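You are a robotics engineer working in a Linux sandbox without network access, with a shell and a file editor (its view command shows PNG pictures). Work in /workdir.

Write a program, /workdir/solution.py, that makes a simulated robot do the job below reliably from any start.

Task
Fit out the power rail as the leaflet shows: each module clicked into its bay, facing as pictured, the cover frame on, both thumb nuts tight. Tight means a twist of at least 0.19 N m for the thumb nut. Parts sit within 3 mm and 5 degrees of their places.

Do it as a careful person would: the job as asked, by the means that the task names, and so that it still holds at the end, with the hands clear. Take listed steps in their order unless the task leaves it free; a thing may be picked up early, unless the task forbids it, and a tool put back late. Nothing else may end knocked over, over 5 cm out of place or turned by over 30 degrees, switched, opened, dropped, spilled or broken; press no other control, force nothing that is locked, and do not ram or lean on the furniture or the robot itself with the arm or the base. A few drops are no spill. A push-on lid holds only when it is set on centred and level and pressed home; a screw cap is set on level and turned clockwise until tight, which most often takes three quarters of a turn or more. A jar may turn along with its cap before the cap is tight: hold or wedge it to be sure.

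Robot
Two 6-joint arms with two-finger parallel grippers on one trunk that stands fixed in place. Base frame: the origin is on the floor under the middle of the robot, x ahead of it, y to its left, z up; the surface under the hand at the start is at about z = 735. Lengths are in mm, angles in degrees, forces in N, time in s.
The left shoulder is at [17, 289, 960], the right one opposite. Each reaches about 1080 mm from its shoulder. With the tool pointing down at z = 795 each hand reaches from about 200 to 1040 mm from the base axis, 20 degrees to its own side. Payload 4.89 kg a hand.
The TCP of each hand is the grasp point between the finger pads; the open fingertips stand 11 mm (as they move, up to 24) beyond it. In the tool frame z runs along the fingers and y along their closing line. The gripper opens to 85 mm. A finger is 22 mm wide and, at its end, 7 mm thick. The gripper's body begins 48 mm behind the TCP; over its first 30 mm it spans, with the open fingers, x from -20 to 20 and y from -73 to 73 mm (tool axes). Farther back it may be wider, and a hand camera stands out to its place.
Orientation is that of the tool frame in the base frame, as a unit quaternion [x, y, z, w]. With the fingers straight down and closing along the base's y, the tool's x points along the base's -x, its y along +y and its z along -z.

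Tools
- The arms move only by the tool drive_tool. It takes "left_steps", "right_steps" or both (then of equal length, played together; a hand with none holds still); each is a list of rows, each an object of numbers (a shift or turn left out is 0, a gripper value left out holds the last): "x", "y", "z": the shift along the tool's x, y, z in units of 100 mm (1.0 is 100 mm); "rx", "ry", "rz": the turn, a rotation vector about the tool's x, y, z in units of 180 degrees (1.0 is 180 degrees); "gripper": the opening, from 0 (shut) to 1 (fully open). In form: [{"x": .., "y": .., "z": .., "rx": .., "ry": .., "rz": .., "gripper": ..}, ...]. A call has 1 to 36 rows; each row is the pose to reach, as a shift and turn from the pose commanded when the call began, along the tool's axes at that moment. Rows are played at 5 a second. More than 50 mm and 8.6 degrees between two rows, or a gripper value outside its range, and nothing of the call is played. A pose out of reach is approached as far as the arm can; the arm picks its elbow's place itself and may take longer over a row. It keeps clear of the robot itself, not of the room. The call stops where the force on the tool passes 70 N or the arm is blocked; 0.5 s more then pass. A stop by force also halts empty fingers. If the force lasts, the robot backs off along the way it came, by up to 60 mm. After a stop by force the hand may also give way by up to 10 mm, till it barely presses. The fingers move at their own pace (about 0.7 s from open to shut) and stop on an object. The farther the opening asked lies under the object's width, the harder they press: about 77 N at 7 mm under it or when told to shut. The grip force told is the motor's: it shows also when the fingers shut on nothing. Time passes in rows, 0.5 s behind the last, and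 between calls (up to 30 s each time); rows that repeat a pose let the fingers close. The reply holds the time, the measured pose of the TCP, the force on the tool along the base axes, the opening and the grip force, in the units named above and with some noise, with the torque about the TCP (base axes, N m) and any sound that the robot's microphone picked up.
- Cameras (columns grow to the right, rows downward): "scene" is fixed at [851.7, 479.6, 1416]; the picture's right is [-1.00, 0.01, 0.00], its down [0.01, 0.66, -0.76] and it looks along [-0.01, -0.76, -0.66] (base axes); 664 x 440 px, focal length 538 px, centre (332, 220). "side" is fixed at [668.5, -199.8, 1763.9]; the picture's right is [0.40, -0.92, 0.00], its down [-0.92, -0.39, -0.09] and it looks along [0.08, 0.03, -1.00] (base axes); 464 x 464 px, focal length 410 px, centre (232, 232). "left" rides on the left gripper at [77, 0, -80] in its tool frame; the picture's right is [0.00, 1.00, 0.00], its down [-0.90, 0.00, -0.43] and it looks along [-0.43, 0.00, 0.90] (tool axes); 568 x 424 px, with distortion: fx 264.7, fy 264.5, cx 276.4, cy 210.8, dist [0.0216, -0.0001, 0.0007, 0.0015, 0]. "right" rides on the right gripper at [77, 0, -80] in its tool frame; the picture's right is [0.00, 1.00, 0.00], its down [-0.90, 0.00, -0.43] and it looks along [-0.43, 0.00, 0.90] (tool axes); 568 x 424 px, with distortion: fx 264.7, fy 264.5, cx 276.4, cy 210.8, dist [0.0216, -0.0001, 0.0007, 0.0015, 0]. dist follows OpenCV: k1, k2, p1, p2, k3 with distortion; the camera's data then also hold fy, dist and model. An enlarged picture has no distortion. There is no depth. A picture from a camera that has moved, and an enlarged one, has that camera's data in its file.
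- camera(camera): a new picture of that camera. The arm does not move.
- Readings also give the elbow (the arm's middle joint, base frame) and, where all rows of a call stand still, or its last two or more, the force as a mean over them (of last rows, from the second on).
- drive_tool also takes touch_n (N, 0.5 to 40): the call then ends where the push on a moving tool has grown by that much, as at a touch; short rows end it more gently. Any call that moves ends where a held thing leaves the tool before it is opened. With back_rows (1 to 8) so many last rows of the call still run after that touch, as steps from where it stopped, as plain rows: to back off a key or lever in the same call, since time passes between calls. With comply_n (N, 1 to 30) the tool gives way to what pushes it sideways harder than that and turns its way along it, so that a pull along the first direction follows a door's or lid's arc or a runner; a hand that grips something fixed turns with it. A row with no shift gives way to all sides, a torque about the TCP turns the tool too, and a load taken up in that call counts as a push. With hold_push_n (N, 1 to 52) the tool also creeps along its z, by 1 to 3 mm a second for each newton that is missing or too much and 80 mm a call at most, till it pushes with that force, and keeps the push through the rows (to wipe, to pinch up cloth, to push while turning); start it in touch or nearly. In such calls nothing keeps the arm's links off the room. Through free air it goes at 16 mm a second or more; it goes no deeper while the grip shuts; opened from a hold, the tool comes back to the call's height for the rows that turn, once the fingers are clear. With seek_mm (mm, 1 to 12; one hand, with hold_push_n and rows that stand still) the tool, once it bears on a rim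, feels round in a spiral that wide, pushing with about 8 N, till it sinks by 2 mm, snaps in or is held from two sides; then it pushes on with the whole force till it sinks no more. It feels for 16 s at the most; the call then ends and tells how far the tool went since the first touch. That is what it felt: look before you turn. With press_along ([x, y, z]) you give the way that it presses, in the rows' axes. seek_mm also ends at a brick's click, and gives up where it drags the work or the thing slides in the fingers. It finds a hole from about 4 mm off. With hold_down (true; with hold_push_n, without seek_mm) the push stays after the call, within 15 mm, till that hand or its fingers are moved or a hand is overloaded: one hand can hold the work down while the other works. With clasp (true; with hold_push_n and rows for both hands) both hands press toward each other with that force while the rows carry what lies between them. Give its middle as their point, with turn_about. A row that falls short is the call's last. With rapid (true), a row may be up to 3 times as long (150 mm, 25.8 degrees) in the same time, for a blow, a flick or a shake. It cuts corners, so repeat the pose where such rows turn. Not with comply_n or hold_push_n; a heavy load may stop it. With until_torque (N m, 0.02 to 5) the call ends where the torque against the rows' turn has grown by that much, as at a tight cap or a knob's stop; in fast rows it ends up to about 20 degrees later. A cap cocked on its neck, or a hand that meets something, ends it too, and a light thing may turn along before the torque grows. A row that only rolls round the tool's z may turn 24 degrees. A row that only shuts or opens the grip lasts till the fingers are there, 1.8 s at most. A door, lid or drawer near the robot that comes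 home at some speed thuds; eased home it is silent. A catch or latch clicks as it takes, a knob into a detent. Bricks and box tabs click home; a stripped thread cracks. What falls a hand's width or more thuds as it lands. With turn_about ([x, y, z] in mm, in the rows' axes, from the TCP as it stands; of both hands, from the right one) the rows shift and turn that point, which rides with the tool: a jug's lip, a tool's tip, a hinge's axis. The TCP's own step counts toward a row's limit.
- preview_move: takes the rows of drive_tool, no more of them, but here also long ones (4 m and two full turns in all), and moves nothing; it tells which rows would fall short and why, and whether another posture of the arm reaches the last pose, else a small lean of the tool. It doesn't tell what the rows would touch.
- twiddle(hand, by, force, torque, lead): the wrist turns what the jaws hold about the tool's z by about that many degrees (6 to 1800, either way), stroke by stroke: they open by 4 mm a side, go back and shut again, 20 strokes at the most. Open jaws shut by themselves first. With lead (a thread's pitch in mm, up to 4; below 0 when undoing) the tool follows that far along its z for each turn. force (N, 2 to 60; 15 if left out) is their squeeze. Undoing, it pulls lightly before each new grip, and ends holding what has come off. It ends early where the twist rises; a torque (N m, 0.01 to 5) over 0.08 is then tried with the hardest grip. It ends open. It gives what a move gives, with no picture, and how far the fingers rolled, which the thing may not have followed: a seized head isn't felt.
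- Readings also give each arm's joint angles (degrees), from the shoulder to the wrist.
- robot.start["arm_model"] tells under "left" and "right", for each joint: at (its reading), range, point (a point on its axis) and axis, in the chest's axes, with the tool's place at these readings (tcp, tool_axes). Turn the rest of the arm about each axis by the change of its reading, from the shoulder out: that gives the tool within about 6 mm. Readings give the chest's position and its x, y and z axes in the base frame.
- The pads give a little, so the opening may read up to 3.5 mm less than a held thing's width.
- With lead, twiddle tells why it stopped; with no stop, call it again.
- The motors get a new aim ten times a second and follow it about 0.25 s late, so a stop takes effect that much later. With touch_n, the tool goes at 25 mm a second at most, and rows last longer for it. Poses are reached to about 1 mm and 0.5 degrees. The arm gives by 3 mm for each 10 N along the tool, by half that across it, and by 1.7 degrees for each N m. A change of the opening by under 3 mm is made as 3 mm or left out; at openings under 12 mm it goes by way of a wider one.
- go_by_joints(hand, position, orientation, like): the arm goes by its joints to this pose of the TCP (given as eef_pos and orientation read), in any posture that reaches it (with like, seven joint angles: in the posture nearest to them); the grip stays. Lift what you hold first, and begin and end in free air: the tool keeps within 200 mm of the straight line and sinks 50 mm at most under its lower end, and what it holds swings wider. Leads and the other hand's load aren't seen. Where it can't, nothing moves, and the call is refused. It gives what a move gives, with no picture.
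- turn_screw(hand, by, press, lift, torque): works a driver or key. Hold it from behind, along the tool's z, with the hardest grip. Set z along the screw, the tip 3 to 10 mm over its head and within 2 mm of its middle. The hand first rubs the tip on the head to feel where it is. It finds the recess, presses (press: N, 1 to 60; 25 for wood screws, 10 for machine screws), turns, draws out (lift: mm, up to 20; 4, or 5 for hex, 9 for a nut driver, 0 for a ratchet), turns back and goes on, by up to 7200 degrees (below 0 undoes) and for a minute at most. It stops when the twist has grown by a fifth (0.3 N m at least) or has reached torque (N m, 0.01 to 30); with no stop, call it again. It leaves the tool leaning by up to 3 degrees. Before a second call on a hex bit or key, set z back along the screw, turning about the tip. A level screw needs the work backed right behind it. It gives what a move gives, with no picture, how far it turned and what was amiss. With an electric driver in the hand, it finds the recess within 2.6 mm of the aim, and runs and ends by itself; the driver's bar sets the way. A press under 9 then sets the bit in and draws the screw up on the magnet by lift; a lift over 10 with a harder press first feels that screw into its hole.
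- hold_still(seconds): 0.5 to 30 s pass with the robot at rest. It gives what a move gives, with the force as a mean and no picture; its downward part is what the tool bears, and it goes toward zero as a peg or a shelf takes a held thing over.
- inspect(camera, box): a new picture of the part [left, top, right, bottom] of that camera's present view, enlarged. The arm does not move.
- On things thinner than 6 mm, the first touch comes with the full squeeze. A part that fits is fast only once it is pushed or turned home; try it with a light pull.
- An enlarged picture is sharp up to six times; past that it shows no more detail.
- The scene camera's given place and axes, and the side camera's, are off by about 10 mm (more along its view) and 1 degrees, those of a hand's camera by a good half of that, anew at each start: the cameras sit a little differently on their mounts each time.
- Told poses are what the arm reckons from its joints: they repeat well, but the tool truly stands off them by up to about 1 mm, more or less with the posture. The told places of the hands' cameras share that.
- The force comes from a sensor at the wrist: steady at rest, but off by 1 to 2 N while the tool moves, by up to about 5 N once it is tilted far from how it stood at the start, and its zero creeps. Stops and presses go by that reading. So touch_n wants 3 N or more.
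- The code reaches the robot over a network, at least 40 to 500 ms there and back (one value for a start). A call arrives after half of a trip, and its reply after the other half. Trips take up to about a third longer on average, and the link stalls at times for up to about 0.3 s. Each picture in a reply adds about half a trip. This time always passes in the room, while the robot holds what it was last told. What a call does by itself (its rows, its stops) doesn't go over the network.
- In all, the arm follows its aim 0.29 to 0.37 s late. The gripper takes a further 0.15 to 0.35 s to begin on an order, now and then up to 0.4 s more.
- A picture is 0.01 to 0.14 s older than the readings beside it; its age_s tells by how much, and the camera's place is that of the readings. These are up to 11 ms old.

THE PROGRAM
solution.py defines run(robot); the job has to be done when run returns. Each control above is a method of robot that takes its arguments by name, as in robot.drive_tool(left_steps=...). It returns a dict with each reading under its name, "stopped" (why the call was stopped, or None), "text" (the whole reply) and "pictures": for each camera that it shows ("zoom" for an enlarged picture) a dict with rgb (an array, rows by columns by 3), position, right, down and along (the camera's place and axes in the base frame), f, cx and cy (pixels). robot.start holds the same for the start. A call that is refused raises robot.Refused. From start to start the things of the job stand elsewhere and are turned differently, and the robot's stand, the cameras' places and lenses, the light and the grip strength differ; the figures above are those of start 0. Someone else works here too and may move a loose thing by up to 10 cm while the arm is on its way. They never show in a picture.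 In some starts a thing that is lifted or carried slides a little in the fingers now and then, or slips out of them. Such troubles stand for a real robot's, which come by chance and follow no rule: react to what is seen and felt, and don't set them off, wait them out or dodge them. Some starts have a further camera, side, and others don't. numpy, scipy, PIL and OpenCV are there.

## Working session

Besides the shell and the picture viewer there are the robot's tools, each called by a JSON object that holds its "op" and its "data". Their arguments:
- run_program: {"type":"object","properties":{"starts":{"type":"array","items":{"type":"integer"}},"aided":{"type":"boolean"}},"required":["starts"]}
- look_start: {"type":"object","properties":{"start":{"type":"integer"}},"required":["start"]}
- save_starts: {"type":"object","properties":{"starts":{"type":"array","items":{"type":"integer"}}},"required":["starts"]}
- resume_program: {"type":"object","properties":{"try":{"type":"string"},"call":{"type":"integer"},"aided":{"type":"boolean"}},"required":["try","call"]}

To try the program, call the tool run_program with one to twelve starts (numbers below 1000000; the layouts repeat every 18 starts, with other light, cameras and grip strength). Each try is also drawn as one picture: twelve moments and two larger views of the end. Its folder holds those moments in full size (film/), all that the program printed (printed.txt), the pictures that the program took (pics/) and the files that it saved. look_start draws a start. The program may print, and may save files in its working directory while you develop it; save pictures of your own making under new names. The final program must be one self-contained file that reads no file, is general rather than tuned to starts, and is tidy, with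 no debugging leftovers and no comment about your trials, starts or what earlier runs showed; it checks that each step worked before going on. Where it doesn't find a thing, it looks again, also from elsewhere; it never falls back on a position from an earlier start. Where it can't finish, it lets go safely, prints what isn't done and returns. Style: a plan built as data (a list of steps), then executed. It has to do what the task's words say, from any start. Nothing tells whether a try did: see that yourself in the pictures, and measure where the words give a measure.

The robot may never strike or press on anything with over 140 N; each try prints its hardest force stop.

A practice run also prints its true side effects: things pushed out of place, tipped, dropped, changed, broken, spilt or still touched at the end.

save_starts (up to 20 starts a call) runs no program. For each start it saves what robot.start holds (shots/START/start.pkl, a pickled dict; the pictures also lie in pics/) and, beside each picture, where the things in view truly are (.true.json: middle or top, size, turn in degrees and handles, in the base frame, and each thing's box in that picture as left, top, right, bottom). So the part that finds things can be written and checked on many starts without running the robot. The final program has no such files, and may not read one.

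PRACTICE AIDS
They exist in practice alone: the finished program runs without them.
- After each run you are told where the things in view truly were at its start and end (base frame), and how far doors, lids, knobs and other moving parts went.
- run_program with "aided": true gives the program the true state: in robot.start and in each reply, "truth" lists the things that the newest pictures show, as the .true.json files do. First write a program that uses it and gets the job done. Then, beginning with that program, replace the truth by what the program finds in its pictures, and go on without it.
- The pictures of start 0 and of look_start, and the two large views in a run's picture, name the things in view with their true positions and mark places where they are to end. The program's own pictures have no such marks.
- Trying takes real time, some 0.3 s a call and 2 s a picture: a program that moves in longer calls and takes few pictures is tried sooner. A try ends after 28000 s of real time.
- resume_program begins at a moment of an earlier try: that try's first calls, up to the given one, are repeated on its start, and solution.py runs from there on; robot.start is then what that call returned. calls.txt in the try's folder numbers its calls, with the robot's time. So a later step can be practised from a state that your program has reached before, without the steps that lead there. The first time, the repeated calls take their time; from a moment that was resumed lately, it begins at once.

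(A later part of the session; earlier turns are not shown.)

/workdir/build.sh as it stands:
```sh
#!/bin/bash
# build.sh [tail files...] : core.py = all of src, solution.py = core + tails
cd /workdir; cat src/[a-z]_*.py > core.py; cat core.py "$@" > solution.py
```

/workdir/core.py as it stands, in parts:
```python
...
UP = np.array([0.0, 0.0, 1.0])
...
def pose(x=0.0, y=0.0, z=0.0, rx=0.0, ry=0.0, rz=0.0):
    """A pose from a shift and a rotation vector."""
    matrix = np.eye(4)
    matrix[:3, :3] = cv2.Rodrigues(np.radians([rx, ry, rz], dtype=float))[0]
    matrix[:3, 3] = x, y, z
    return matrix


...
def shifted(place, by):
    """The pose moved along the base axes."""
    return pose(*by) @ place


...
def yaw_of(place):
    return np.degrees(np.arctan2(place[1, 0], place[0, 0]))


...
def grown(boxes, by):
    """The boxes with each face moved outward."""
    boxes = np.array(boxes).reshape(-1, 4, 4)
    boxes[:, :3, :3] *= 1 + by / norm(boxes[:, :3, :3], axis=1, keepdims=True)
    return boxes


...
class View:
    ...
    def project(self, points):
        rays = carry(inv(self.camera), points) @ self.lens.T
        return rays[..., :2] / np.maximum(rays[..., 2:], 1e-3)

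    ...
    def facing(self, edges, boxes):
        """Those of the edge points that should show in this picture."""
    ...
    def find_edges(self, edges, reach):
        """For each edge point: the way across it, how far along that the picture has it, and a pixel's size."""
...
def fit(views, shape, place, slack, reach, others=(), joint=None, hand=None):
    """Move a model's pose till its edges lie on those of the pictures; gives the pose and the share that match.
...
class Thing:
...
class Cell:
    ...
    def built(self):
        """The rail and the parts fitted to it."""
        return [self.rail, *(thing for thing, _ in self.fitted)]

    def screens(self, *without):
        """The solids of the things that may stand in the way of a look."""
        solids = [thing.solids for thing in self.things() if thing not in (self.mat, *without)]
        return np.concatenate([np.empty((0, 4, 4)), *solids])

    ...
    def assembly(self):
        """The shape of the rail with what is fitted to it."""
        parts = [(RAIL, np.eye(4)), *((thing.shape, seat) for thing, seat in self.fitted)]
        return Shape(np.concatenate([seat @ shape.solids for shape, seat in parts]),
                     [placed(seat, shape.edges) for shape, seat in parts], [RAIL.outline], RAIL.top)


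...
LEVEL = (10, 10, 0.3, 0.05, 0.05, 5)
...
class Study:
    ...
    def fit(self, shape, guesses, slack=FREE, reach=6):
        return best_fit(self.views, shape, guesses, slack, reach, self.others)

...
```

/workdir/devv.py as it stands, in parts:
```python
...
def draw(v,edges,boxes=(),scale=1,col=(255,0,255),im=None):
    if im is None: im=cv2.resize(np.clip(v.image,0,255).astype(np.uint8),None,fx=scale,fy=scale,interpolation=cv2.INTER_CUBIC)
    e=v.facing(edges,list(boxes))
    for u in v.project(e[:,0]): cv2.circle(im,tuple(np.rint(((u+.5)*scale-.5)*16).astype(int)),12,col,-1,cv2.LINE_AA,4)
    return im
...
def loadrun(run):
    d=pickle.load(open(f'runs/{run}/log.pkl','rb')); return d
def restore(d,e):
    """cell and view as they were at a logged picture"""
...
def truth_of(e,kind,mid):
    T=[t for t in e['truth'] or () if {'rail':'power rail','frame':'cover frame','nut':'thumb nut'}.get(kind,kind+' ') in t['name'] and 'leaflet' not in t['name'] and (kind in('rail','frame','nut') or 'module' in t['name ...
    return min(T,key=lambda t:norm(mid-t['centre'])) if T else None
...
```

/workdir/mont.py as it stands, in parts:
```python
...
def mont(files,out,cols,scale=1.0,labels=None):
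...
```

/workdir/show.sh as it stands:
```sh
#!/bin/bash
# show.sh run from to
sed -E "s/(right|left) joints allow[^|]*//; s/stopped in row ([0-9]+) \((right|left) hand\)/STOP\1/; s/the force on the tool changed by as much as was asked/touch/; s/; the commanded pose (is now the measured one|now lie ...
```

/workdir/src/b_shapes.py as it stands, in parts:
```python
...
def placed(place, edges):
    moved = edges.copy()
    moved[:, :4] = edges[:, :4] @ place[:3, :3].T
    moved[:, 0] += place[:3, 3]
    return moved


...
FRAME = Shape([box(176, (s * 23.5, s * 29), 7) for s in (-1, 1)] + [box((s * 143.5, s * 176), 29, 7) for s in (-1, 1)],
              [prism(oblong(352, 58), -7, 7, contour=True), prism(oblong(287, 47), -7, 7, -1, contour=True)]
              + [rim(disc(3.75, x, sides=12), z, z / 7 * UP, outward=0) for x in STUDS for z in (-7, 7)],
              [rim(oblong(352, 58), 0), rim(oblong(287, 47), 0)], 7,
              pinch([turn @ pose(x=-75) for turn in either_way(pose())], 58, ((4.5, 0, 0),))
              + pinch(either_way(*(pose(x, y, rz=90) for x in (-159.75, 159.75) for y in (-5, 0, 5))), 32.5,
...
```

```bash
cd /workdir && cat mont.py; cat > k29.py <<'E'
from devv import *
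import sys
ims=[]
for run,n in (('010_start4',399),('010_start0',503),('010_start5',458),('010_start5',464)):
    d=loadrun(run); e=[e for e in d['log'] if e['n']<=n][-1]; c,v=restore(d,e)
    sh=c.assembly(); others=[*c.screens(*c.built()),*v.hand.load]
    P,share=fit([v],sh,c.rail.place,(10,10,.3,.3,.3,5),5,others)
    t=truth_of(e,'rail',P[:3,3]); print(run,e['n'],share,P[:3,3].round(1),yaw_of(P),t and (t['centre'],t['yaw']),c.rail.place[:3,3].round(1))
    ims.append(draw(v,placed(P,sh.edges),[*others,*(P@grown(sh.solids,-.8))],1.4))
cv2.imwrite('v/a.png',np.vstack([np.hstack(ims[:2]),np.hstack(ims[2:])])[...,::-1])
E
./build.sh; python3 k29.py
```

```text
import sys
from PIL import Image, ImageDraw
def mont(files,out,cols,scale=1.0,labels=None):
    ims=[Image.open(f).convert('RGB') if isinstance(f,str) else Image.fromarray(f) for f in files]
    ims=[i.resize((int(i.width*scale),int(i.height*scale)),Image.LANCZOS) if scale!=1 else i for i in ims]
    w=max(i.width for i in ims);h=max(i.height for i in ims)
    rows=(len(ims)+cols-1)//cols
    M=Image.new('RGB',(w*cols,h*rows))
    for k,i in enumerate(ims):
        M.paste(i,((k%cols)*w,(k//cols)*h))
        l=labels[k] if labels else (files[k][-34:] if isinstance(files[k],str) else str(k))
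        d=ImageDraw.Draw(M); d.rectangle([(k%cols)*w,(k//cols)*h,(k%cols)*w+6*len(l)+4,(k//cols)*h+12],fill=(0,0,0)); d.text(((k%cols)*w+2,(k//cols)*h),l,fill=(255,255,0))
    M.save(out)
if __name__=='__main__':
    mont(sys.argv[4:],sys.argv[1],int(sys.argv[2]),float(sys.argv[3]))
010_start4 399 0.40552016985138006 [ 920.4 -277.8  759.1] -81.52092131892176 ([922.0, -255.0, 772.0], -81.0) [ 918.5 -279.8  759.2]
010_start0 503 0.3418013856812933 [ 888.3 -179.8  759.3] -79.38274414439778 ([890.0, -159.0, 772.0], -76.0) [ 885.5 -179.3  759.3]
010_start5 458 0.824 [ 836.9 -153.9  759.4] 89.68456945242656 ([837.0, -154.0, 772.0], 90.0) [ 837.2 -153.4  759.3]
010_start5 464 0.9625850340136054 [ 837.1 -154.5  759.5] 89.67211417542944 ([837.0, -154.0, 772.0], 90.0) [ 836.9 -153.9  759.4]
```

View /workdir/v/a.png

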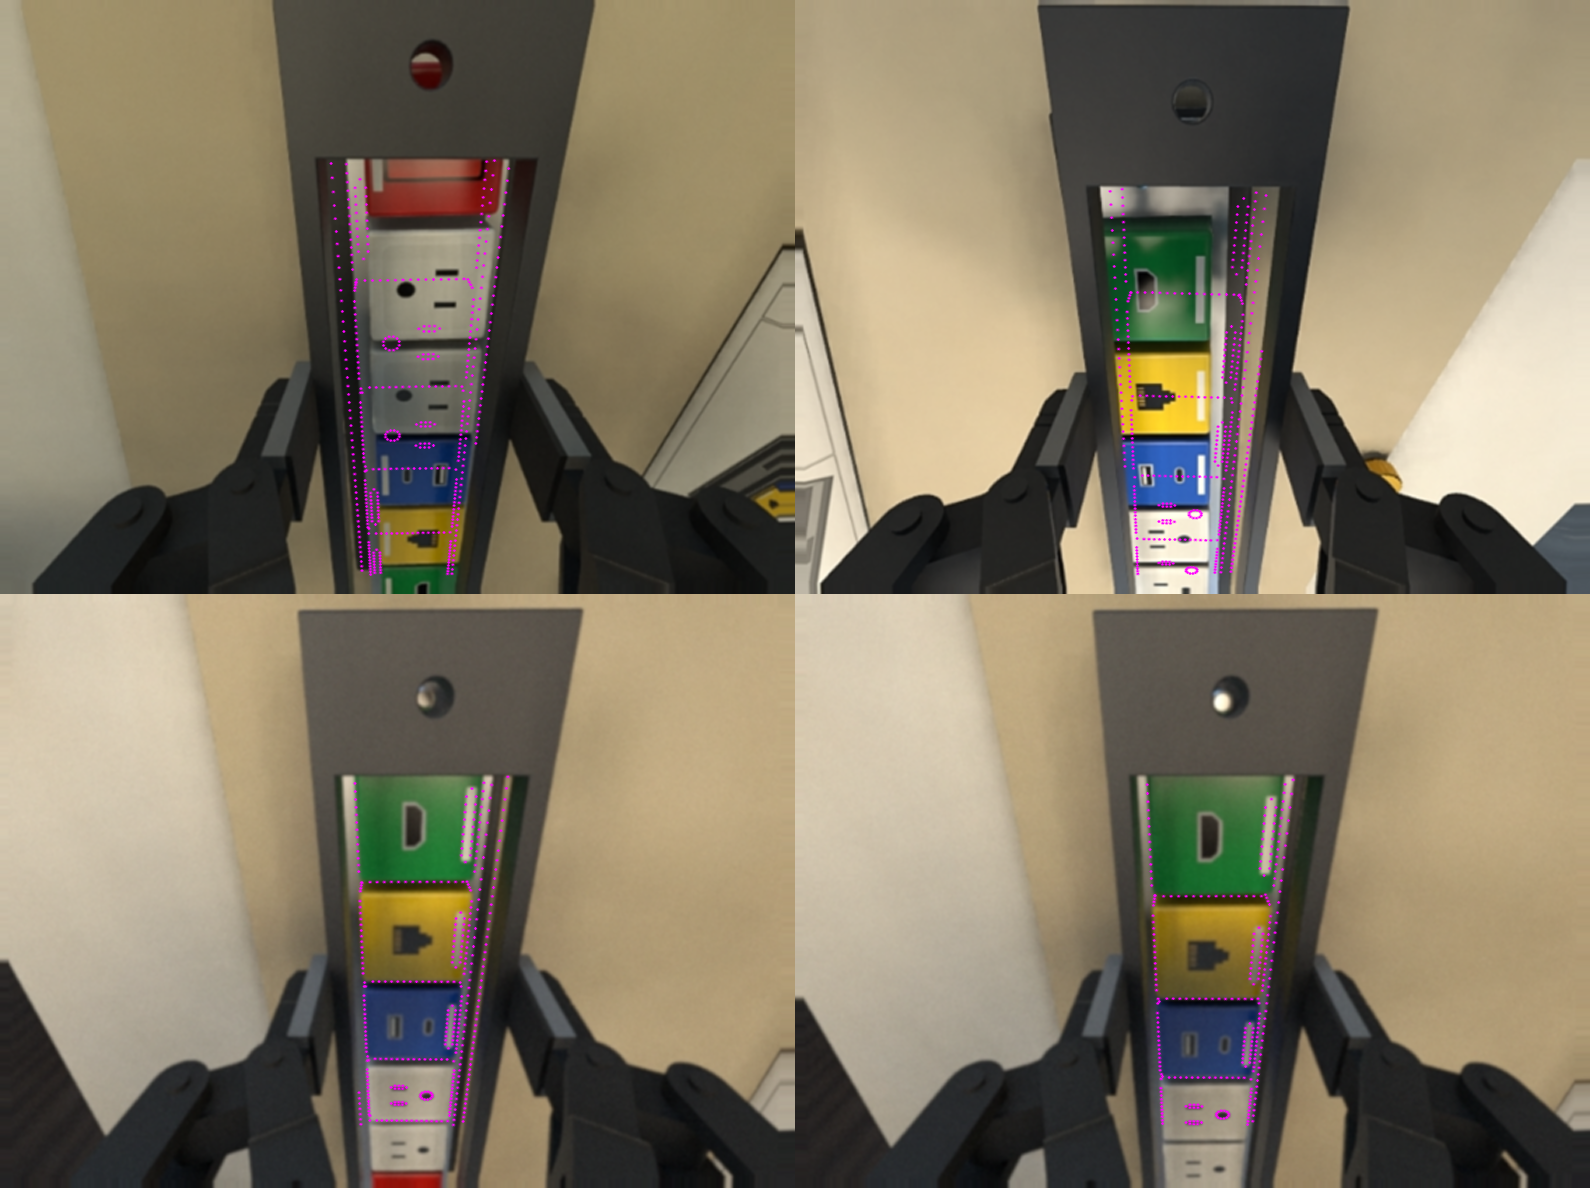

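```bash
cd /workdir && for s in 0 4 15 16; do echo == $s; ./show.sh 010_start$s 0 3000 200 | grep -A60 "put on the cover" | grep -B7 -A3 "standing"; done
```

```text
== 0
[552 1196s] track rail at [ 890.5 -158.4 772.2] err [0.5 0.6 0.2] yaw -76.4/-76.0 tilt 0.1/0 sh 0.99
[556 1201s] check_hold frame at [ 890.9 -158.6 806.8] err [ -1.1 -0.6 -11.2] yaw -75.9/104.0 tilt 2.3/2 sh 0.58 w 58.0
[556 1201s] track rail at [ 890.3 -158.6 772.1] err [0.3 0.4 0.1] yaw -76.4/-76.0 tilt 0.1/0 sh 0.99
[560 1206s] check_hold frame at [ 890.9 -159. 807. ] err [ -1.1 0. -17. ] yaw -76.8/103.0 tilt 2.3/4 sh 0.67 w 58.0
[560 1206s] track rail at [ 890.4 -158.2 772.2] err [0.4 0.8 0.2] yaw -76.4/-76.0 tilt 0.1/0 sh 0.98
[564 1216s] r {'touch_n': 4} -> [909.1, -233.9, 806.2] F [0.2, 0, 0.4] M [-0.2, 0, -0.01] w 58.0 STOP15: touch | hardest press of base, trunk or arm so far: 74 N | stopped in row 15 (right hand): the 
[566 1220s] release ok
[567 1220s] standing 6.2 sh 0.92 frame at [ 890.4 -158.2 782.2] err [0.4 0.8 0.2] yaw -76.4/104.0 tilt 0.1/0
[601 1295s] survey 
 rail at [ 890.6 -158.8 772.7] err [0.6 0.2 0.7] yaw -76.4/-76.0 tilt 0.0/0
 nut at [ 814.1 -485.5 743. ] err [0.1 0.5 0. ] yaw -81.5/-24.0 tilt 0.0/0
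== 4
[438 851s] track rail at [ 922.6 -254.7 772.2] err [0.6 0.3 0.2] yaw -81.5/-81.0 tilt 0.2/0 sh 0.94
[440 854s] r {'touch_n': 6} -> [933.8, -329, 828.5] F [1.2, -0.6, -1.4] M [-0.01, 0.16, 0.03] w 58.0 
[444 858s] check_hold frame at [ 922.9 -253.8 813.5] err [-0.1 0.2 -0.5] yaw -81.6/98.0 tilt 0.4/0 sh 0.98 w 58.0
[444 858s] track rail at [ 922.3 -254.5 772.3] err [0.3 0.5 0.3] yaw -81.5/-81.0 tilt 0.2/0 sh 0.94
[448 866s] r {'touch_n': 4} -> [933.6, -329.8, 804.9] F [1.3, 0.2, -1.1] M [-0.04, 0.11, -0.12] w 58.0 STOP12: touch | stopped in row 12 (right hand): the force on the tool changed by as much as was a
[449 884s] r {'hold_push_n': 10, 'seek_mm': 2.5} -> [930, -331.3, 797.3] F [-3.8, 1.6, 4.5] M [-0.1, -0.01, -1.61] w 58.0 | the right tool went since the first touch: [-3.6, -1.3, -0.4]
[451 888s] release ok
[452 888s] standing 9.0 sh 0.63 frame at [ 922.3 -254.5 782.3] err [2.3 2.5 0.3] yaw -81.5/98.0 tilt 0.2/0
[485 938s] survey 
 rail at [ 919.6 -255.4 772.6] err [0.6 0.6 0.6] yaw -82.4/-82.0 tilt 0.0/0
 nut at [ 673.5 -140.7 743. ] err [ 0.5 0.3 -0. ] yaw -132.4/72.0 tilt 0.0/0
== 15
[337 641s] track rail at [841.7 466.1 773.2] err [-0.3 1.1 1.2] yaw -45.1/-45.0 tilt 1.0/0 sh 0.95
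[339 644s] l {'touch_n': 6} -> [895.3, 412.2, 828.9] F [0.3, 0.1, -0.9] M [-0.08, 0.01, 0.01] w 58.0 
[343 648s] check_hold frame at [842.6 466.2 813.4] err [ 0.6 0.2 -0.6] yaw -45.3/135.0 tilt 1.1/1 sh 0.97 w 58.0
[343 648s] track rail at [841.8 466.1 773. ] err [-0.2 1.1 1. ] yaw -45.1/-45.0 tilt 0.9/0 sh 0.94
[347 655s] l {'touch_n': 4} -> [895.1, 411.8, 815.9] F [0.1, 0, -1.2] M [-0.02, -0.05, -0.07] w 58.0 STOP9: touch | stopped in row 9 (left hand): the force on the tool changed by as much as was asked
[348 664s] l {'hold_push_n': 10, 'seek_mm': 2.5} -> [893.7, 411.2, 797.0] F [-1.5, -1.6, 0.5] M [-0.1, -0.16, -0.17] w 58.0 STOP12: it sank and bears again, or is held from two sides | the left tool w
[350 667s] release ok
[351 667s] standing 2.3 sh 0.82 frame at [841.7 466. 783. ] err [0.7 1. 1. ] yaw -45.1/134.0 tilt 0.9/0
[384 717s] survey RETRY the rail is not in sight
[416 776s] survey RETRY the rail is not in sight
[448 831s] survey RETRY the rail is not in sight
== 16
[602 1466s] r {'touch_n': 6} -> [883.4, -290, 829.0] F [-0.6, 0.1, -0.3] M [-0.09, -0.09, 0.03] w 58.0 
[606 1470s] check_hold frame at [ 882.6 -214.2 806.5] err [-0.4 -0.2 -5.5] yaw 91.2/-89.0 tilt 2.8/0 sh 0.68 w 58.0
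[606 1470s] track rail at [ 881.8 -213.6 772.9] err [-0.2 0.4 0.9] yaw -88.7/-89.0 tilt 0.5/0 sh 0.94
[610 1476s] check_hold frame at [ 881. -213.7 814.8] err [-1. 0.3 -4.2] yaw 91.5/-89.0 tilt 1.2/3 sh 0.81 w 58.0
[610 1476s] track rail at [ 882.2 -214.1 773. ] err [ 0.2 -0.1 1. ] yaw -88.8/-89.0 tilt 0.5/0 sh 0.92
[614 1486s] r {'touch_n': 4} -> [883.6, -290.3, 801.4] F [-0.4, 0.5, 0.4] M [-0.21, -0.07, 0.02] w 58.0 STOP15: touch | stopped in row 15 (right hand): the force on the tool changed by as much as was 
[616 1490s] release ok
[617 1490s] standing 2.8 sh 0.96 frame at [ 882.2 -214.2 783. ] err [ 0.2 -0.2 1. ] yaw 91.2/-89.0 tilt 0.5/0
[649 1555s] survey RETRY the rail is not in sight
[682 1628s] survey RETRY the rail is not in sight
[715 1699s] survey 
```

```bash
cd /workdir && cat > k29.py <<'E'
from devv import *
import sys
ims=[]
for run,n in (('010_start4',452),('010_start0',567),('010_start15',351),('010_start16',617)):
    d=loadrun(run); e=[e for e in d['log'] if e['n']<=n][-1]; c,v=restore(d,e)
    th=[t for t in c.loose if t.kind=='frame'][0]
    others=c.screens(th); P=c.rail.place@pose(z=23)
    for lift in (0,4,8):
        Q,share=fit([v],FRAME,shifted(P,lift*UP),(.3,.3,5,.2,.2,.5),3,others); print(run,lift,share,(Q-P)[:3,3].round(1))
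    t=truth_of(e,'frame',P[:3,3]); print(t['centre'],t['yaw'],t['tilt'],P[:3,3])
    ims.append(draw(v,placed(P,FRAME.edges),[*others,*(P@grown(FRAME.solids,-.8))],1.4))
cv2.imwrite('v/a.png',np.vstack([np.hstack(ims[:2]),np.hstack(ims[2:])])[...,::-1])
E
python3 k29.py
```

```text
010_start4 0 0.43548387096774194 [ 0.2 -0.1 -2. ]
010_start4 4 0.6326530612244898 [0.3 0.1 9. ]
010_start4 8 0.6326530612244898 [0.3 0.2 9.1]
[920.0, -257.0, 782.0] 98.0 0 [ 922.30383503 -254.54733846  782.34186139]
010_start0 0 0.9202898550724637 [ 0.6 -0.   6.2]
010_start0 4 0.9057971014492754 [ 0.6 -0.   6.2]
010_start0 8 0.9057971014492754 [ 0.6 -0.   6.2]
[890.0, -159.0, 782.0] 104.0 0 [ 890.35029692 -158.18029444  782.24452133]
010_start15 0 0.8220338983050848 [-0.1 -0.1  2.3]
010_start15 4 0.8305084745762712 [-0.1 -0.1  2.4]
010_start15 8 0.4375 [0. 0. 7.]
[841.0, 465.0, 782.0] 134.0 0 [841.72469151 465.97029228 782.97467094]
010_start16 0 0.96 [-0.1  0.1  2.8]
010_start16 4 0.9206349206349206 [ 0.4 -0.   7.3]
010_start16 8 0.9212598425196851 [ 0.4 -0.   7.4]
[882.0, -214.0, 782.0] -89.0 0 [ 882.20803685 -214.1901622   783.04255101]
```

View /workdir/v/a.png

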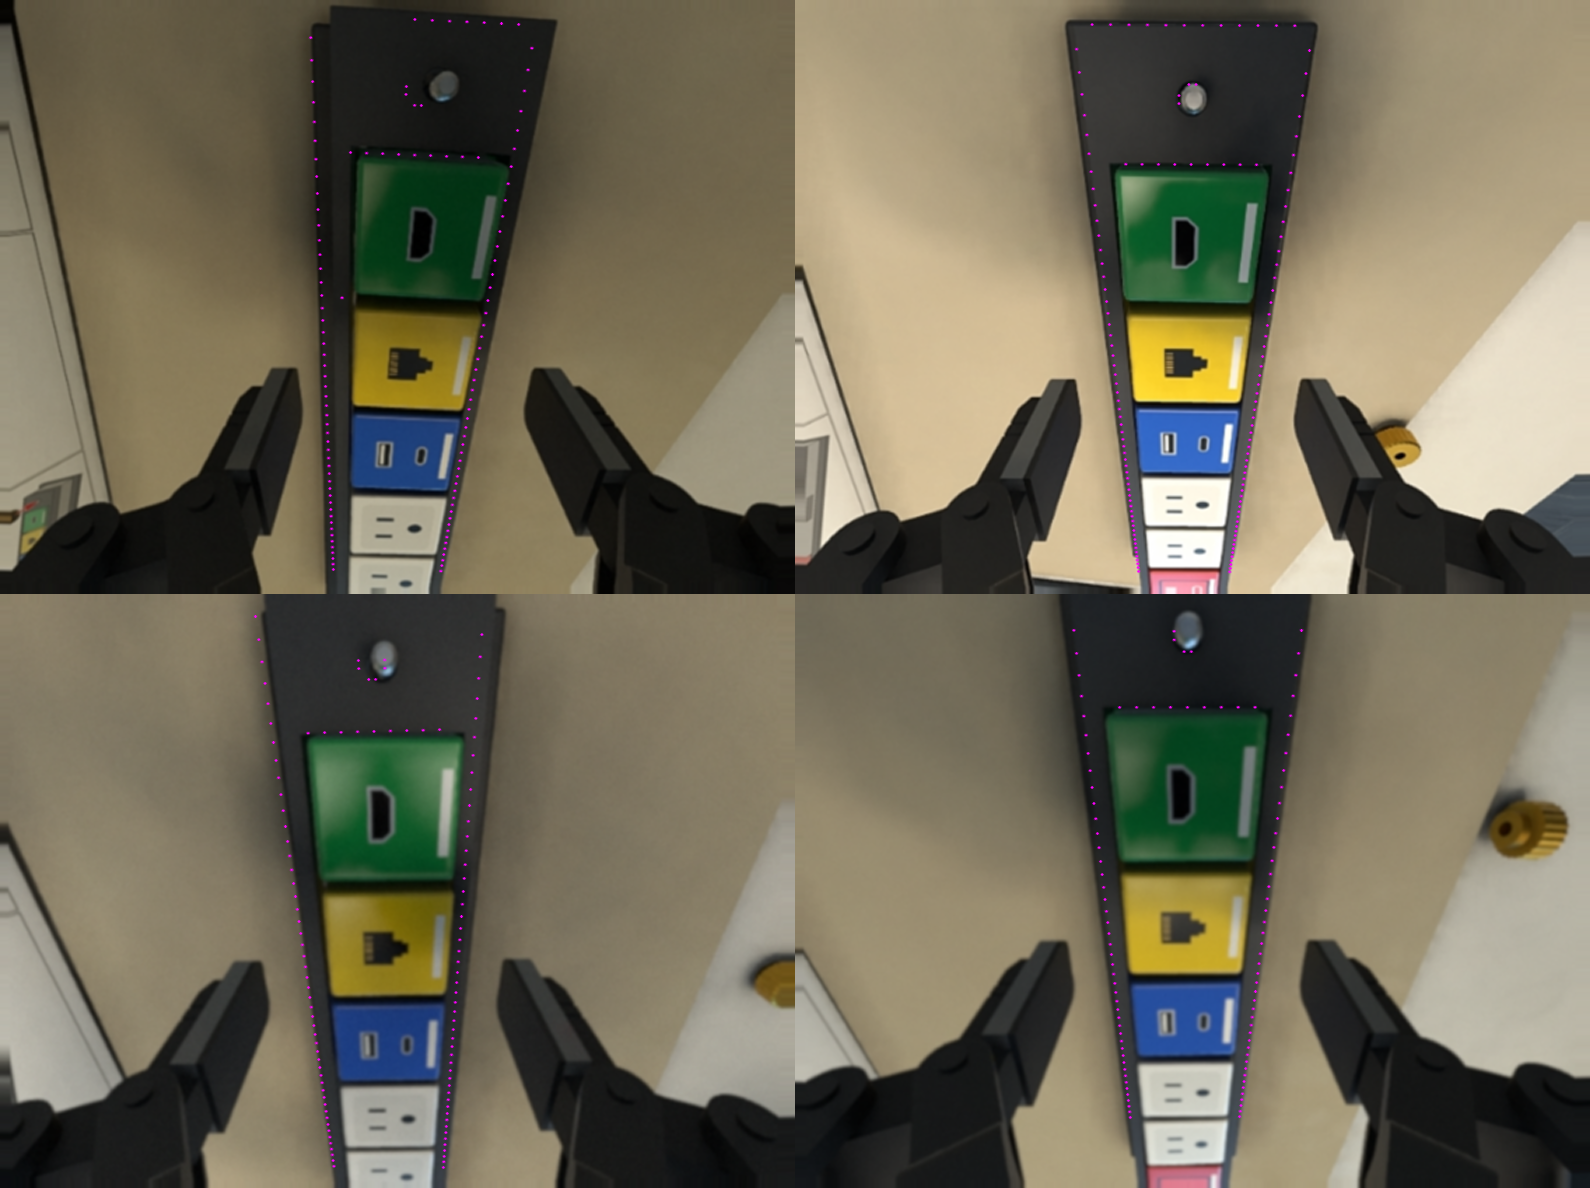

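```bash
cd /workdir && grep -n "=====\|RETRY" runs/010_start16/dev.txt | cut -c1-120; ./show.sh 010_start16 0 3000 210 | awk '/blue charger/,/yellow network/' | head -75
```

```text
1:[0 0s] ===== find the rail and the parts
13:[42 111s] ===== bring the rail within reach
21:[60 161s] ===== click in the red switch module
37:[93 237s] ===== click in the first white outlet module
63:[149 362s] ===== click in the second white outlet module
78:[179 424s] ===== click in the blue charger module
167:[421 1030s] ===== click in the yellow network module
174:[438 1069s] track RETRY the rail part is no longer where it was
198:[492 1194s] ===== click in the green video module
222:[544 1323s] ===== put on the cover frame
252:[649 1555s] survey RETRY the rail is not in sight
253:[682 1628s] survey RETRY the rail is not in sight
[179 424s] ===== click in the blue charger module
[183 432s] examine blue at [ 998.9 -488.3 753.9] err [-0.1 -0.3 -0.1] yaw 178.7/178.0 tilt 0.0/0
[185 438s] track blue at [ 998.8 -488. 753.8] err [-0.2 -0. -0.2] yaw 178.3/178.0 tilt 0.0/0 sh 1.00
[187 445s] r {'touch_n': 10} -> [995.2, -484, 762.9] F [-0.5, -0.1, 0.7] M [0.05, 0.03, 0.05] w 73.1 
[191 452s] take blue right lean 30 cost 3 w 61.9/61 j [ -7. 70. 46. 140. 109. -145.]
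[193 455s] check_hold blue at [ 999. -488.2 834.1] err [-0. 0.8 0.1] yaw 178.3/178.0 tilt 0.6/0 sh 0.93 w 61.9
[195 458s] check_hold blue at [ 795.4 -363. 833.9] err [-0.6 0. -0.1] yaw 179.9/-180.0 tilt 0.3/1 sh 0.95 w 61.9
[197 466s] r {'touch_n': 4} -> [791.7, -357.9, 771.8] F [-0.5, 0.8, 0.7] M [-0.09, -0.06, 0.03] w 61.9 STOP21: touch | stopped in row 21 (right hand): the force on the tool changed by as much as was asked
[199 470s] release ok
[204 483s] examine blue at [ 795.8 -361.8 762. ] err [-0.2 0.2 -0. ] yaw -179.6/-180.0 tilt 0.0/0
[206 487s] track blue at [ 795.9 -361.9 762. ] err [-0.1 0.1 -0. ] yaw -179.4/-180.0 tilt 0.0/0 sh 1.00
[208 493s] r {'touch_n': 10} -> [795.9, -361.8, 786.5] F [-0.7, 0.1, 0.6] M [-0.01, -0.11, 0.02] w 56.3 
[212 501s] take blue right lean 0 cost 0.2 w 44.0/44 j [ -6. 46. 80. 126. 90. -6.]
[213 502s] r {} -> [795.3, -361.9, 859.4] F [-1.1, 0.4, -0.2] M [-0.05, -0.14, 0.0] w 32.8 STOP6: the held thing left the tool | stopped in row 6 (right hand): the held thing left the tool
[229 528s] survey 
 rail at [ 886.8 -224.2 772.7] err [-0.2 -0.2 0.7] yaw -89.8/-90.0 tilt 1.0/0
 frame at [1033.7 -164.8 750.3] err [0.7 0.2 0.3] yaw 90.0/-90.0 tilt 0.0/0
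 blue at [ 795.7 -362.2 762.1] err [-0.3 -0.2 0.1] yaw -179.6/-180.0 tilt 0.0/0
 yellow at [683.7 -46.6 753.9] err [-0.3 -0.6 -0.1] yaw -97.9/-98.0 tilt 0.0/0
 green at [996.2 56.9 762. ] err [ 0.2 -0.1 0. ] yaw -150.6/-151.0 tilt 0.0/0
 nut at [ 734.6 -309.6 747.5] err [ 0.6 -0.6 0.5] yaw 173.8/87.0 tilt 90.0/90
 nut at [789.8 44.8 744.9] err [ 3.8 -1.2 -6.1] yaw -115.7/-22.0 tilt 8.8/0
[233 547s] examine blue at [ 795.4 -362. 762.4] err [-0.6 0. 0.4] yaw -179.6/-180.0 tilt 0.0/0
[235 550s] track blue at [ 795.8 -362.1 762.3] err [-0.2 -0.1 0.3] yaw -179.3/-180.0 tilt 0.0/0 sh 1.00
[237 557s] r {'touch_n': 10} -> [795.5, -361.7, 786.9] F [-0.9, 0.5, 1.0] M [-0.06, -0.12, 0.03] w 56.3 
[241 564s] take blue right lean 0 cost 0.2 w 44.0/44 j [ -6. 46. 79. 125. 90. -7.]
[243 566s] check_hold blue at [ 795.6 -362.1 833.3] err [ 0.6 -0.1 -0.7] yaw -179.0/-179.0 tilt 0.4/0 sh 0.98 w 44.0
[244 570s] r {} -> [886.1, -249.2, 859.8] F [-0.6, 0.1, 0.1] M [-0.01, -0.09, 0.01] w 13.2 STOP13: the held thing left the tool | stopped in row 13 (right hand): the held thing left the tool
[276 631s] survey 
 rail at [ 886.4 -224.2 772.8] err [-0.6 -0.2 0.8] yaw -89.8/-90.0 tilt 0.9/0
 frame at [1033.3 -164.8 750. ] err [ 0.3 0.2 -0. ] yaw 90.0/-90.0 tilt 0.0/0
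 yellow at [683.5 -46.4 753.9] err [-0.5 -0.4 -0.1] yaw -98.4/-98.0 tilt 0.0/0
 green at [996. 57.3 762. ] err [-0. 0.3 0. ] yaw -151.4/-151.0 tilt 0.0/0
 nut at [ 729. -309.3 747.5] err [-5. -0.3 0.5] yaw 178.6/87.0 tilt 90.0/90
 nut at [786.2 45.9 751. ] err [ 0.2 -0.1 -0. ] yaw 104.1/-22.0 tilt 0.0/0
[309 734s] survey 
 rail at [ 886.5 -223.9 772.8] err [-0.5 0.1 0.8] yaw -89.9/-90.0 tilt 0.9/0
 frame at [1034.2 -164.4 749.9] err [ 1.2 0.6 -0.1] yaw 90.0/-90.0 tilt 0.0/0
 yellow at [683.6 -46. 754. ] err [-0.4 0. 0. ] yaw -98.9/-98.0 tilt 0.0/0
 green at [996.7 57.4 762.3] err [0.7 0.4 0.3] yaw -150.3/-151.0 tilt 0.0/0
 blue at [ 908.2 -291.3 797.5] err [0.2 0.7 0.5] yaw 58.8/-121.0 tilt 89.2/90
 nut at [ 734.7 -308.9 747.7] err [0.7 0.1 0.7] yaw -167.8/87.0 tilt 90.0/90
 nut at [786.3 46.7 751. ] err [0.3 0.7 0. ] yaw -21.5/-22.0 tilt 0.0/0
[317 778s] examine blue at [ 908.2 -291.7 797.1] err [0.2 0.3 0.1] yaw 59.3/-121.0 tilt 89.8/90
[319 785s] track blue at [ 908.1 -291.4 797.1] err [0.1 0.6 0.1] yaw 59.8/-121.0 tilt 89.7/90 sh 0.87
[321 791s] r {'touch_n': 10} -> [908, -291.2, 811.0] F [-1.1, 0, 0.2] M [0, -0.16, 0.02] w 56.0 
[322 793s] take blue right lean 0 cost 0 w 44.0/44 j [ -0. 61. 46. 107. 90. -150.]
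[324 795s] check_hold blue at [ 904.8 -289.3 834.5] err [-4.2 1.7 -1.5] yaw 59.9/-120.0 tilt 106.7/90 sh 0.67 w 44.0
[326 804s] r {} -> [796.3, -282.8, 854.0] F [-1.2, 0.2, 0.0] M [-0.02, -0.21, -0.06] w 30.0 STOP11: the held thing left the tool | stopped in row 11 (right hand): the held thing left the tool
[342 830s] survey 
 rail at [ 886.9 -224.2 772.8] err [-0.1 -0.2 0.8] yaw -89.8/-90.0 tilt 0.9/0
 frame at [1033.6 -164.8 750.3] err [0.6 0.2 0.3] yaw 90.1/-90.0 tilt 0.0/0
 blue at [ 804.6 -221.5 762.3] err [-0.4 0.5 0.3] yaw 80.3/-10.0 tilt 180.0/180
 yellow at [683.7 -46.4 754. ] err [-0.3 -0.4 -0. ] yaw -98.1/-98.0 tilt 0.0/0
 green at [995.8 56.9 762.1] err [-0.2 -0.1 0.1] yaw -150.6/-151.0 tilt 0.0/0
 nut at [ 734.6 -309.4 747.5] err [ 0.6 -0.4 0.5] yaw 179.4/87.0 tilt 90.0/90
 nut at [789.4 44.7 745.2] err [ 3.4 -1.3 -5.8] yaw -90.9/-22.0 tilt 6.3/0
[350 860s] examine blue at [ 804.7 -221.3 762. ] err [-0.3 0.7 0. ] yaw 79.9/-10.0 tilt 180.0/180
[352 869s] track blue at [ 804.5 -221.3 761.8] err [-0.5 0.7 -0.2] yaw 79.9/-10.0 tilt 180.0/180 sh 0.97
[354 875s] r {'touch_n': 10} -> [803.2, -227.9, 773.9] F [-2.1, 0, -1.0] M [0.06, -0.33, -0.16] w 56.0 
[355 878s] take blue right lean 30 cost 0 w 44.0/44 j [ -5. 49. 83. 135. 60. -84.]
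[357 880s] check_hold blue at [ 804. -221.8 834.5] err [-0. 0.2 0.5] yaw 80.0/-10.0 tilt 179.6/180 sh 0.97 w 44.0
[359 885s] check_hold blue at [ 796.5 -222.8 837. ] err [-0.5 1.2 -1. ] yaw 111.2/30.0 tilt 90.2/90 sh 0.95 w 44.0
[361 892s] r {'touch_n': 4} -> [790.8, -213.2, 771.2] F [-1, 0.9, 1.3] M [0.06, 0.08, 0.09] w 44.0 STOP21: touch | stopped in row 21 (right hand): the force on the tool changed by as much as was asked
[363 896s] release ok
[371 920s] examine blue at [ 797.5 -223.8 765.2] err [0.5 0.2 0.2] yaw -9.1/30.0 tilt 90.0/90
[373 928s] track blue at [ 797.1 -223.6 765.1] err [0.1 0.4 0.1] yaw 8.8/30.0 tilt 90.0/90 sh 0.80
[375 934s] r {'touch_n': 10} -> [802.6, -234, 786.9] F [-1, -0.2, -0.6] M [0.06, -0.16, -0.07] w 56.3 
[379 942s] take blue right lean 30 cost 0.2 w 44.0/44 j [ -4. 56. 61. 98. 65. -128.]
[381 944s] check_hold blue at [ 797.5 -223.5 837.2] err [-0.5 0.5 0.2] yaw 126.3/30.0 tilt 92.1/90 sh 0.77 w 44.0
[383 949s] check_hold blue at [ 795.6 -222.7 833. ] err [-0.4 1.3 -1. ] yaw -60.2/30.0 tilt 4.0/2 sh 0.65 w 44.0
[385 956s] r {'touch_n': 4} -> [786.3, -205.2, 775.8] F [-0.4, 0.6, 1.6] M [0, 0.13, 0.06] w 44.0 STOP21: touch | stopped in row 21 (right hand): the force on the tool changed by as much as was asked
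[387 961s] release ok
[391 972s] examine blue at [ 797. -223.5 762.1] err [-0. 0.5 0.1] yaw 30.3/30.0 tilt 0.0/0
[393 976s] track blue at [ 797.1 -223.5 762.2] err [0.1 0.5 0.2] yaw 30.3/30.0 tilt 0.0/0 sh 0.95
```

```bash
cd /workdir && ./show.sh 010_start16 0 3000 210 | awk '/put on the cover/,/standing/' | head -16
```

```text
[544 1323s] ===== put on the cover frame
[550 1340s] examine frame at [1033.6 -164.9 750.1] err [-0.4 0.1 0.1] yaw 90.0/-90.0 tilt 0.0/0
[552 1347s] track frame at [1033.5 -164.6 750.1] err [-0.5 0.4 0.1] yaw 90.1/-90.0 tilt 0.0/0 sh 0.97
[554 1353s] r {'touch_n': 10} -> [1022.9, -324.5, 771.5] F [-1.5, 0.2, 0.1] M [-0.02, -0.2, 0.02] w 45.1 
[558 1361s] take frame right lean 15 cost 1.2 w 32.8/32.5 j [ -2. 77. 24. 116. 89. -2.]
[560 1363s] check_hold frame at [1034.2 -165.1 820.3] err [ 1.2 -0.1 -0.7] yaw 90.1/-90.0 tilt 0.5/0 sh 0.92 w 32.8
[562 1367s] check_hold frame at [698.5 -82.5 818.6] err [-2.5 0.5 5.6] yaw 90.3/-90.0 tilt 1.4/3 sh 0.69 w 32.8
[564 1375s] r {'touch_n': 4} -> [689, -243.1, 770.6] F [-1.4, 0.7, -1.8] M [-0.26, -0.21, -0.01] w 32.8 STOP22: touch | stopped in row 22 (right hand): the force on the tool changed by as much as was asked
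[567 1385s] r {'touch_n': 5} -> [689.5, -243.1, 766.1] F [-1.5, 0.4, 0.4] M [0.05, -0.2, 0.0] w 32.8 STOP23: touch | stopped in row 23 (right hand): the force on the tool changed by as much as was asked
[569 1389s] release ok
[585 1417s] survey 
 rail at [ 882. -214.2 772.6] err [-0. -0.2 0.6] yaw -88.9/-89.0 tilt 0.3/0
 frame at [701.6 -83. 742.1] err [-0.4 0. 0.1] yaw 89.6/-90.0 tilt 0.0/0
 nut at [ 733.6 -309.7 747.5] err [-0.4 -0.7 0.5] yaw 175.5/87.0 tilt 90.0/90
 nut at [786.1 46.5 751. ] err [-0.9 0.5 0. ] yaw 156.4/-22.0 tilt 0.0/0
[590 1441s] examine frame at [702. -82.8 742.2] err [-0. 0.2 0.2] yaw 89.6/-90.0 tilt 0.0/0
```

```bash
cd /workdir && cat > k30.py <<'E'
from devv import *
import sys,re
def surveys(run):
    d=loadrun(run); ns=[int(m.group(1)) for l in open(f'runs/{run}/dev.txt') if (m:=re.match(r'\[(\d+) \d+s\] survey',l))]
    for n in ns:
        es=[e for e in d['log'] if e['n']<=n][-8:]
        c,_=restore(d,es[0]); V=[]
        for e in es:
            c2,v=restore(d,e); v.hand=c.main; V.append(v)
        yield n,c,V,es
if __name__=='__main__':
 for run in ('010_start0','010_start4','010_start15','010_start16','010_start5','010_start8'):
  for n,c,V,es in surveys(run):
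    if len(c.fitted)<6: continue
    mods=[f for f in c.fitted if f[0].kind not in('frame','nut')]
    T=[t for e in es for t in [truth_of(e,'rail',c.rail.middle)] if t][0]; F=[t for e in es for t in [truth_of(e,'frame',c.rail.middle)] if t]
    P0=pose(*T['centre'][:2],759,rz=T['yaw']); out=[]
    for extra in ([],[(Thing('frame',np.eye(4)),pose(z=23))]):
        c.fitted=mods+extra
        P,sh=fit(V,c.assembly(),P0,LEVEL,6); out.append(f'{sh:.2f} {(P-P0)[:3,3].round(1)}')
    c.fitted=mods; c.loose=[]; c.rail.place=P0
    for lift in (0,5):
        Q,sh=fit(V,FRAME,P0@pose(z=23+lift),(.3,.3,5,.2,.2,.5),3,c.screens()); out.append(f'| {sh:.2f} {Q[2,3]-782:.1f}')
    print(run,n,F and F[0]['centre'],*out)
E
python3 k30.py
```

```text
010_start0 524 [688.0, -164.0, 742.0] 0.91 [0.7 0.2 0.2] 0.81 [0.7 0.2 0.1] | 0.51 -0.3 | 0.47 5.9
010_start0 601 [890.0, -159.0, 782.0] 0.74 [0.7 0.1 0.7] 0.85 [0.7 0.2 0.9] | 0.84 1.0 | 0.84 1.0
010_start0 634 [890.0, -159.0, 782.0] 0.74 [0.5 0.2 0.4] 0.86 [0.5 0.3 0.6] | 0.82 0.9 | 0.82 0.9
010_start0 666 [890.0, -159.0, 782.0] 0.78 [0.5 0.3 0.6] 0.87 [0.5 0.4 0.6] | 0.82 0.6 | 0.75 0.6
010_start4 420 [796.0, -264.0, 750.0] 0.94 [ 0.5 -0.1  0.4] 0.85 [0.5 0.  0.1] | 0.52 -1.1 | 0.50 9.0
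010_start4 485 [920.0, -257.0, 782.0] 0.72 [0.6 0.7 0.5] 0.86 [0.5 0.6 0.5] | 0.83 0.6 | 0.83 0.6
010_start4 517 [920.0, -257.0, 782.0] 0.70 [0.5 0.6 0.6] 0.78 [0.5 0.5 0.6] | 0.74 0.5 | 0.74 0.5
010_start4 550 [920.0, -257.0, 782.0] 0.73 [0.6 0.2 0.6] 0.81 [0.8 0.2 0.7] | 0.84 0.6 | 0.84 0.6
010_start15 384 [841.0, 465.0, 782.0] 0.65 [-0.8  0.5  0.7] 0.78 [-0.7  0.6  0.8] | 0.63 0.7 | 0.63 0.7
010_start15 416 [841.0, 465.0, 782.0] 0.70 [-0.4 -0.1  0.5] 0.79 [-0.3  0.1  0.6] | 0.69 0.7 | 0.69 0.7
010_start15 448 [841.0, 465.0, 782.0] 0.67 [-1.2  0.3  0.7] 0.75 [-0.5  1.   0.8] | 0.75 1.2 | 0.51 5.0
010_start15 481 [841.0, 465.0, 782.0] 0.67 [-0.3  0.3  0.4] 0.77 [-0.4  0.5  0.6] | 0.64 0.7 | 0.63 0.7
010_start16 585 [702.0, -83.0, 742.0] 0.89 [ 0.1 -0.2  0.3] 0.79 [ 0.2 -0.1  0.1] | 0.55 -0.8 | 0.55 -0.8
010_start16 649 [882.0, -214.0, 782.0] 0.67 [0.1 0.3 0.9] 0.80 [0.1 0.4 0.8] | 0.79 0.5 | 0.79 0.5
010_start16 682 [882.0, -214.0, 782.0] 0.64 [-0.2 -0.1  0.9] 0.76 [ 0.2 -0.   0.7] | 0.69 0.5 | 0.59 0.6
010_start16 715 [882.0, -214.0, 782.0] 0.69 [0.1 0.1 1. ] 0.78 [0.1 0.1 1.1] | 0.70 1.8 | 0.70 1.8
010_start5 420 [1034.0, -165.0, 750.0] 0.88 [-0.1  0.6  0.3] 0.80 [-0.   0.7  0.1] | 0.50 -1.1 | 0.52 0.1
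010_start5 535 [837.0, -154.0, 782.0] 0.72 [-0.2  0.4  0.7] 0.85 [-0.1  0.5  0.8] | 0.90 0.9 | 0.90 1.0
010_start5 572 [837.0, -154.0, 782.0] 0.70 [-0.1  0.1  0.8] 0.77 [-0.   0.1  0.9] | 0.68 1.4 | 0.49 4.9
010_start5 629 [837.0, -154.0, 782.0] 0.78 [-0.1  0.6  0.6] 0.86 [-0.2  0.6  0.6] | 0.86 0.4 | 0.86 0.5
010_start5 686 [837.0, -154.0, 782.0] 0.66 [-0.4  0.2  0.6] 0.85 [-0.2  0.2  0.9] | 0.84 1.4 | 0.84 1.4
010_start8 496 [881.0, -149.0, 782.0] 0.73 [-0.4  0.2  0.2] 0.81 [-0.4  0.1  0.3] | 0.83 0.2 | 0.83 0.2
010_start8 552 [881.0, -149.0, 782.0] 0.69 [-0.2  0.4  0.6] 0.82 [-0.2  0.3  0.6] | 0.77 0.7 | 0.77 0.7
010_start8 611 [881.0, -149.0, 782.0] 0.71 [-0.5  0.1  0.6] 0.78 [-0.3  0.2  0.6] | 0.72 0.6 | 0.72 0.6
010_start8 668 [881.0, -149.0, 782.0] 0.71 [-0.3  0.   0.5] 0.80 [-0.2  0.1  0.7] | 0.70 0.7 | 0.70 0.7
```

```bash
cd /workdir && cat > k31.py <<'E'
from k30 import *
def marks(v,shape,P,others,scale=2.5):
    boxes=[*others,*(P@grown(shape.solids,-.8))]; e=v.facing(placed(P,shape.edges),boxes)
    _,miss,px=v.find_edges(e,1.0); ok=abs(np.nan_to_num(miss,nan=99))<np.hypot(px,.5)
    im=cv2.resize(np.clip(v.image,0,255).astype(np.uint8),None,fx=scale,fy=scale,interpolation=cv2.INTER_CUBIC)
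    U=(v.project(e[:,0])+.5)*scale-.5
    for u,k in zip(U,ok): cv2.circle(im,tuple(np.rint(u*16).astype(int)),20,(0,255,0) if k else (255,0,255),-1,cv2.LINE_AA,4)
    lo=np.maximum(U.min(0)-30,0).astype(int); hi=(U.max(0)+30).astype(int)
    return im[lo[1]:hi[1],lo[0]:hi[0]],ok.mean()
if __name__=='__main__':
  ims=[]
  for run,N in (('010_start15',384),('010_start16',682),('010_start5',572),('010_start0',601)):
    for n,c,V,es in surveys(run):
        if n!=N: continue
        c.fitted=[f for f in c.fitted if f[0].kind not in('frame','nut')]+[(Thing('frame',np.eye(4)),pose(z=23))]
        P,sh=fit(V,c.assembly(),c.rail.place,LEVEL,6)
        im,s=marks(V[5],c.assembly(),P,()); print(s); ims.append(im)
  mont(ims,'v/a.png',2,0.9)
E
python3 k31.py
```

```text
0.7717908082408875
0.6808823529411765
0.7558945908460472
0.8714462299134734
```

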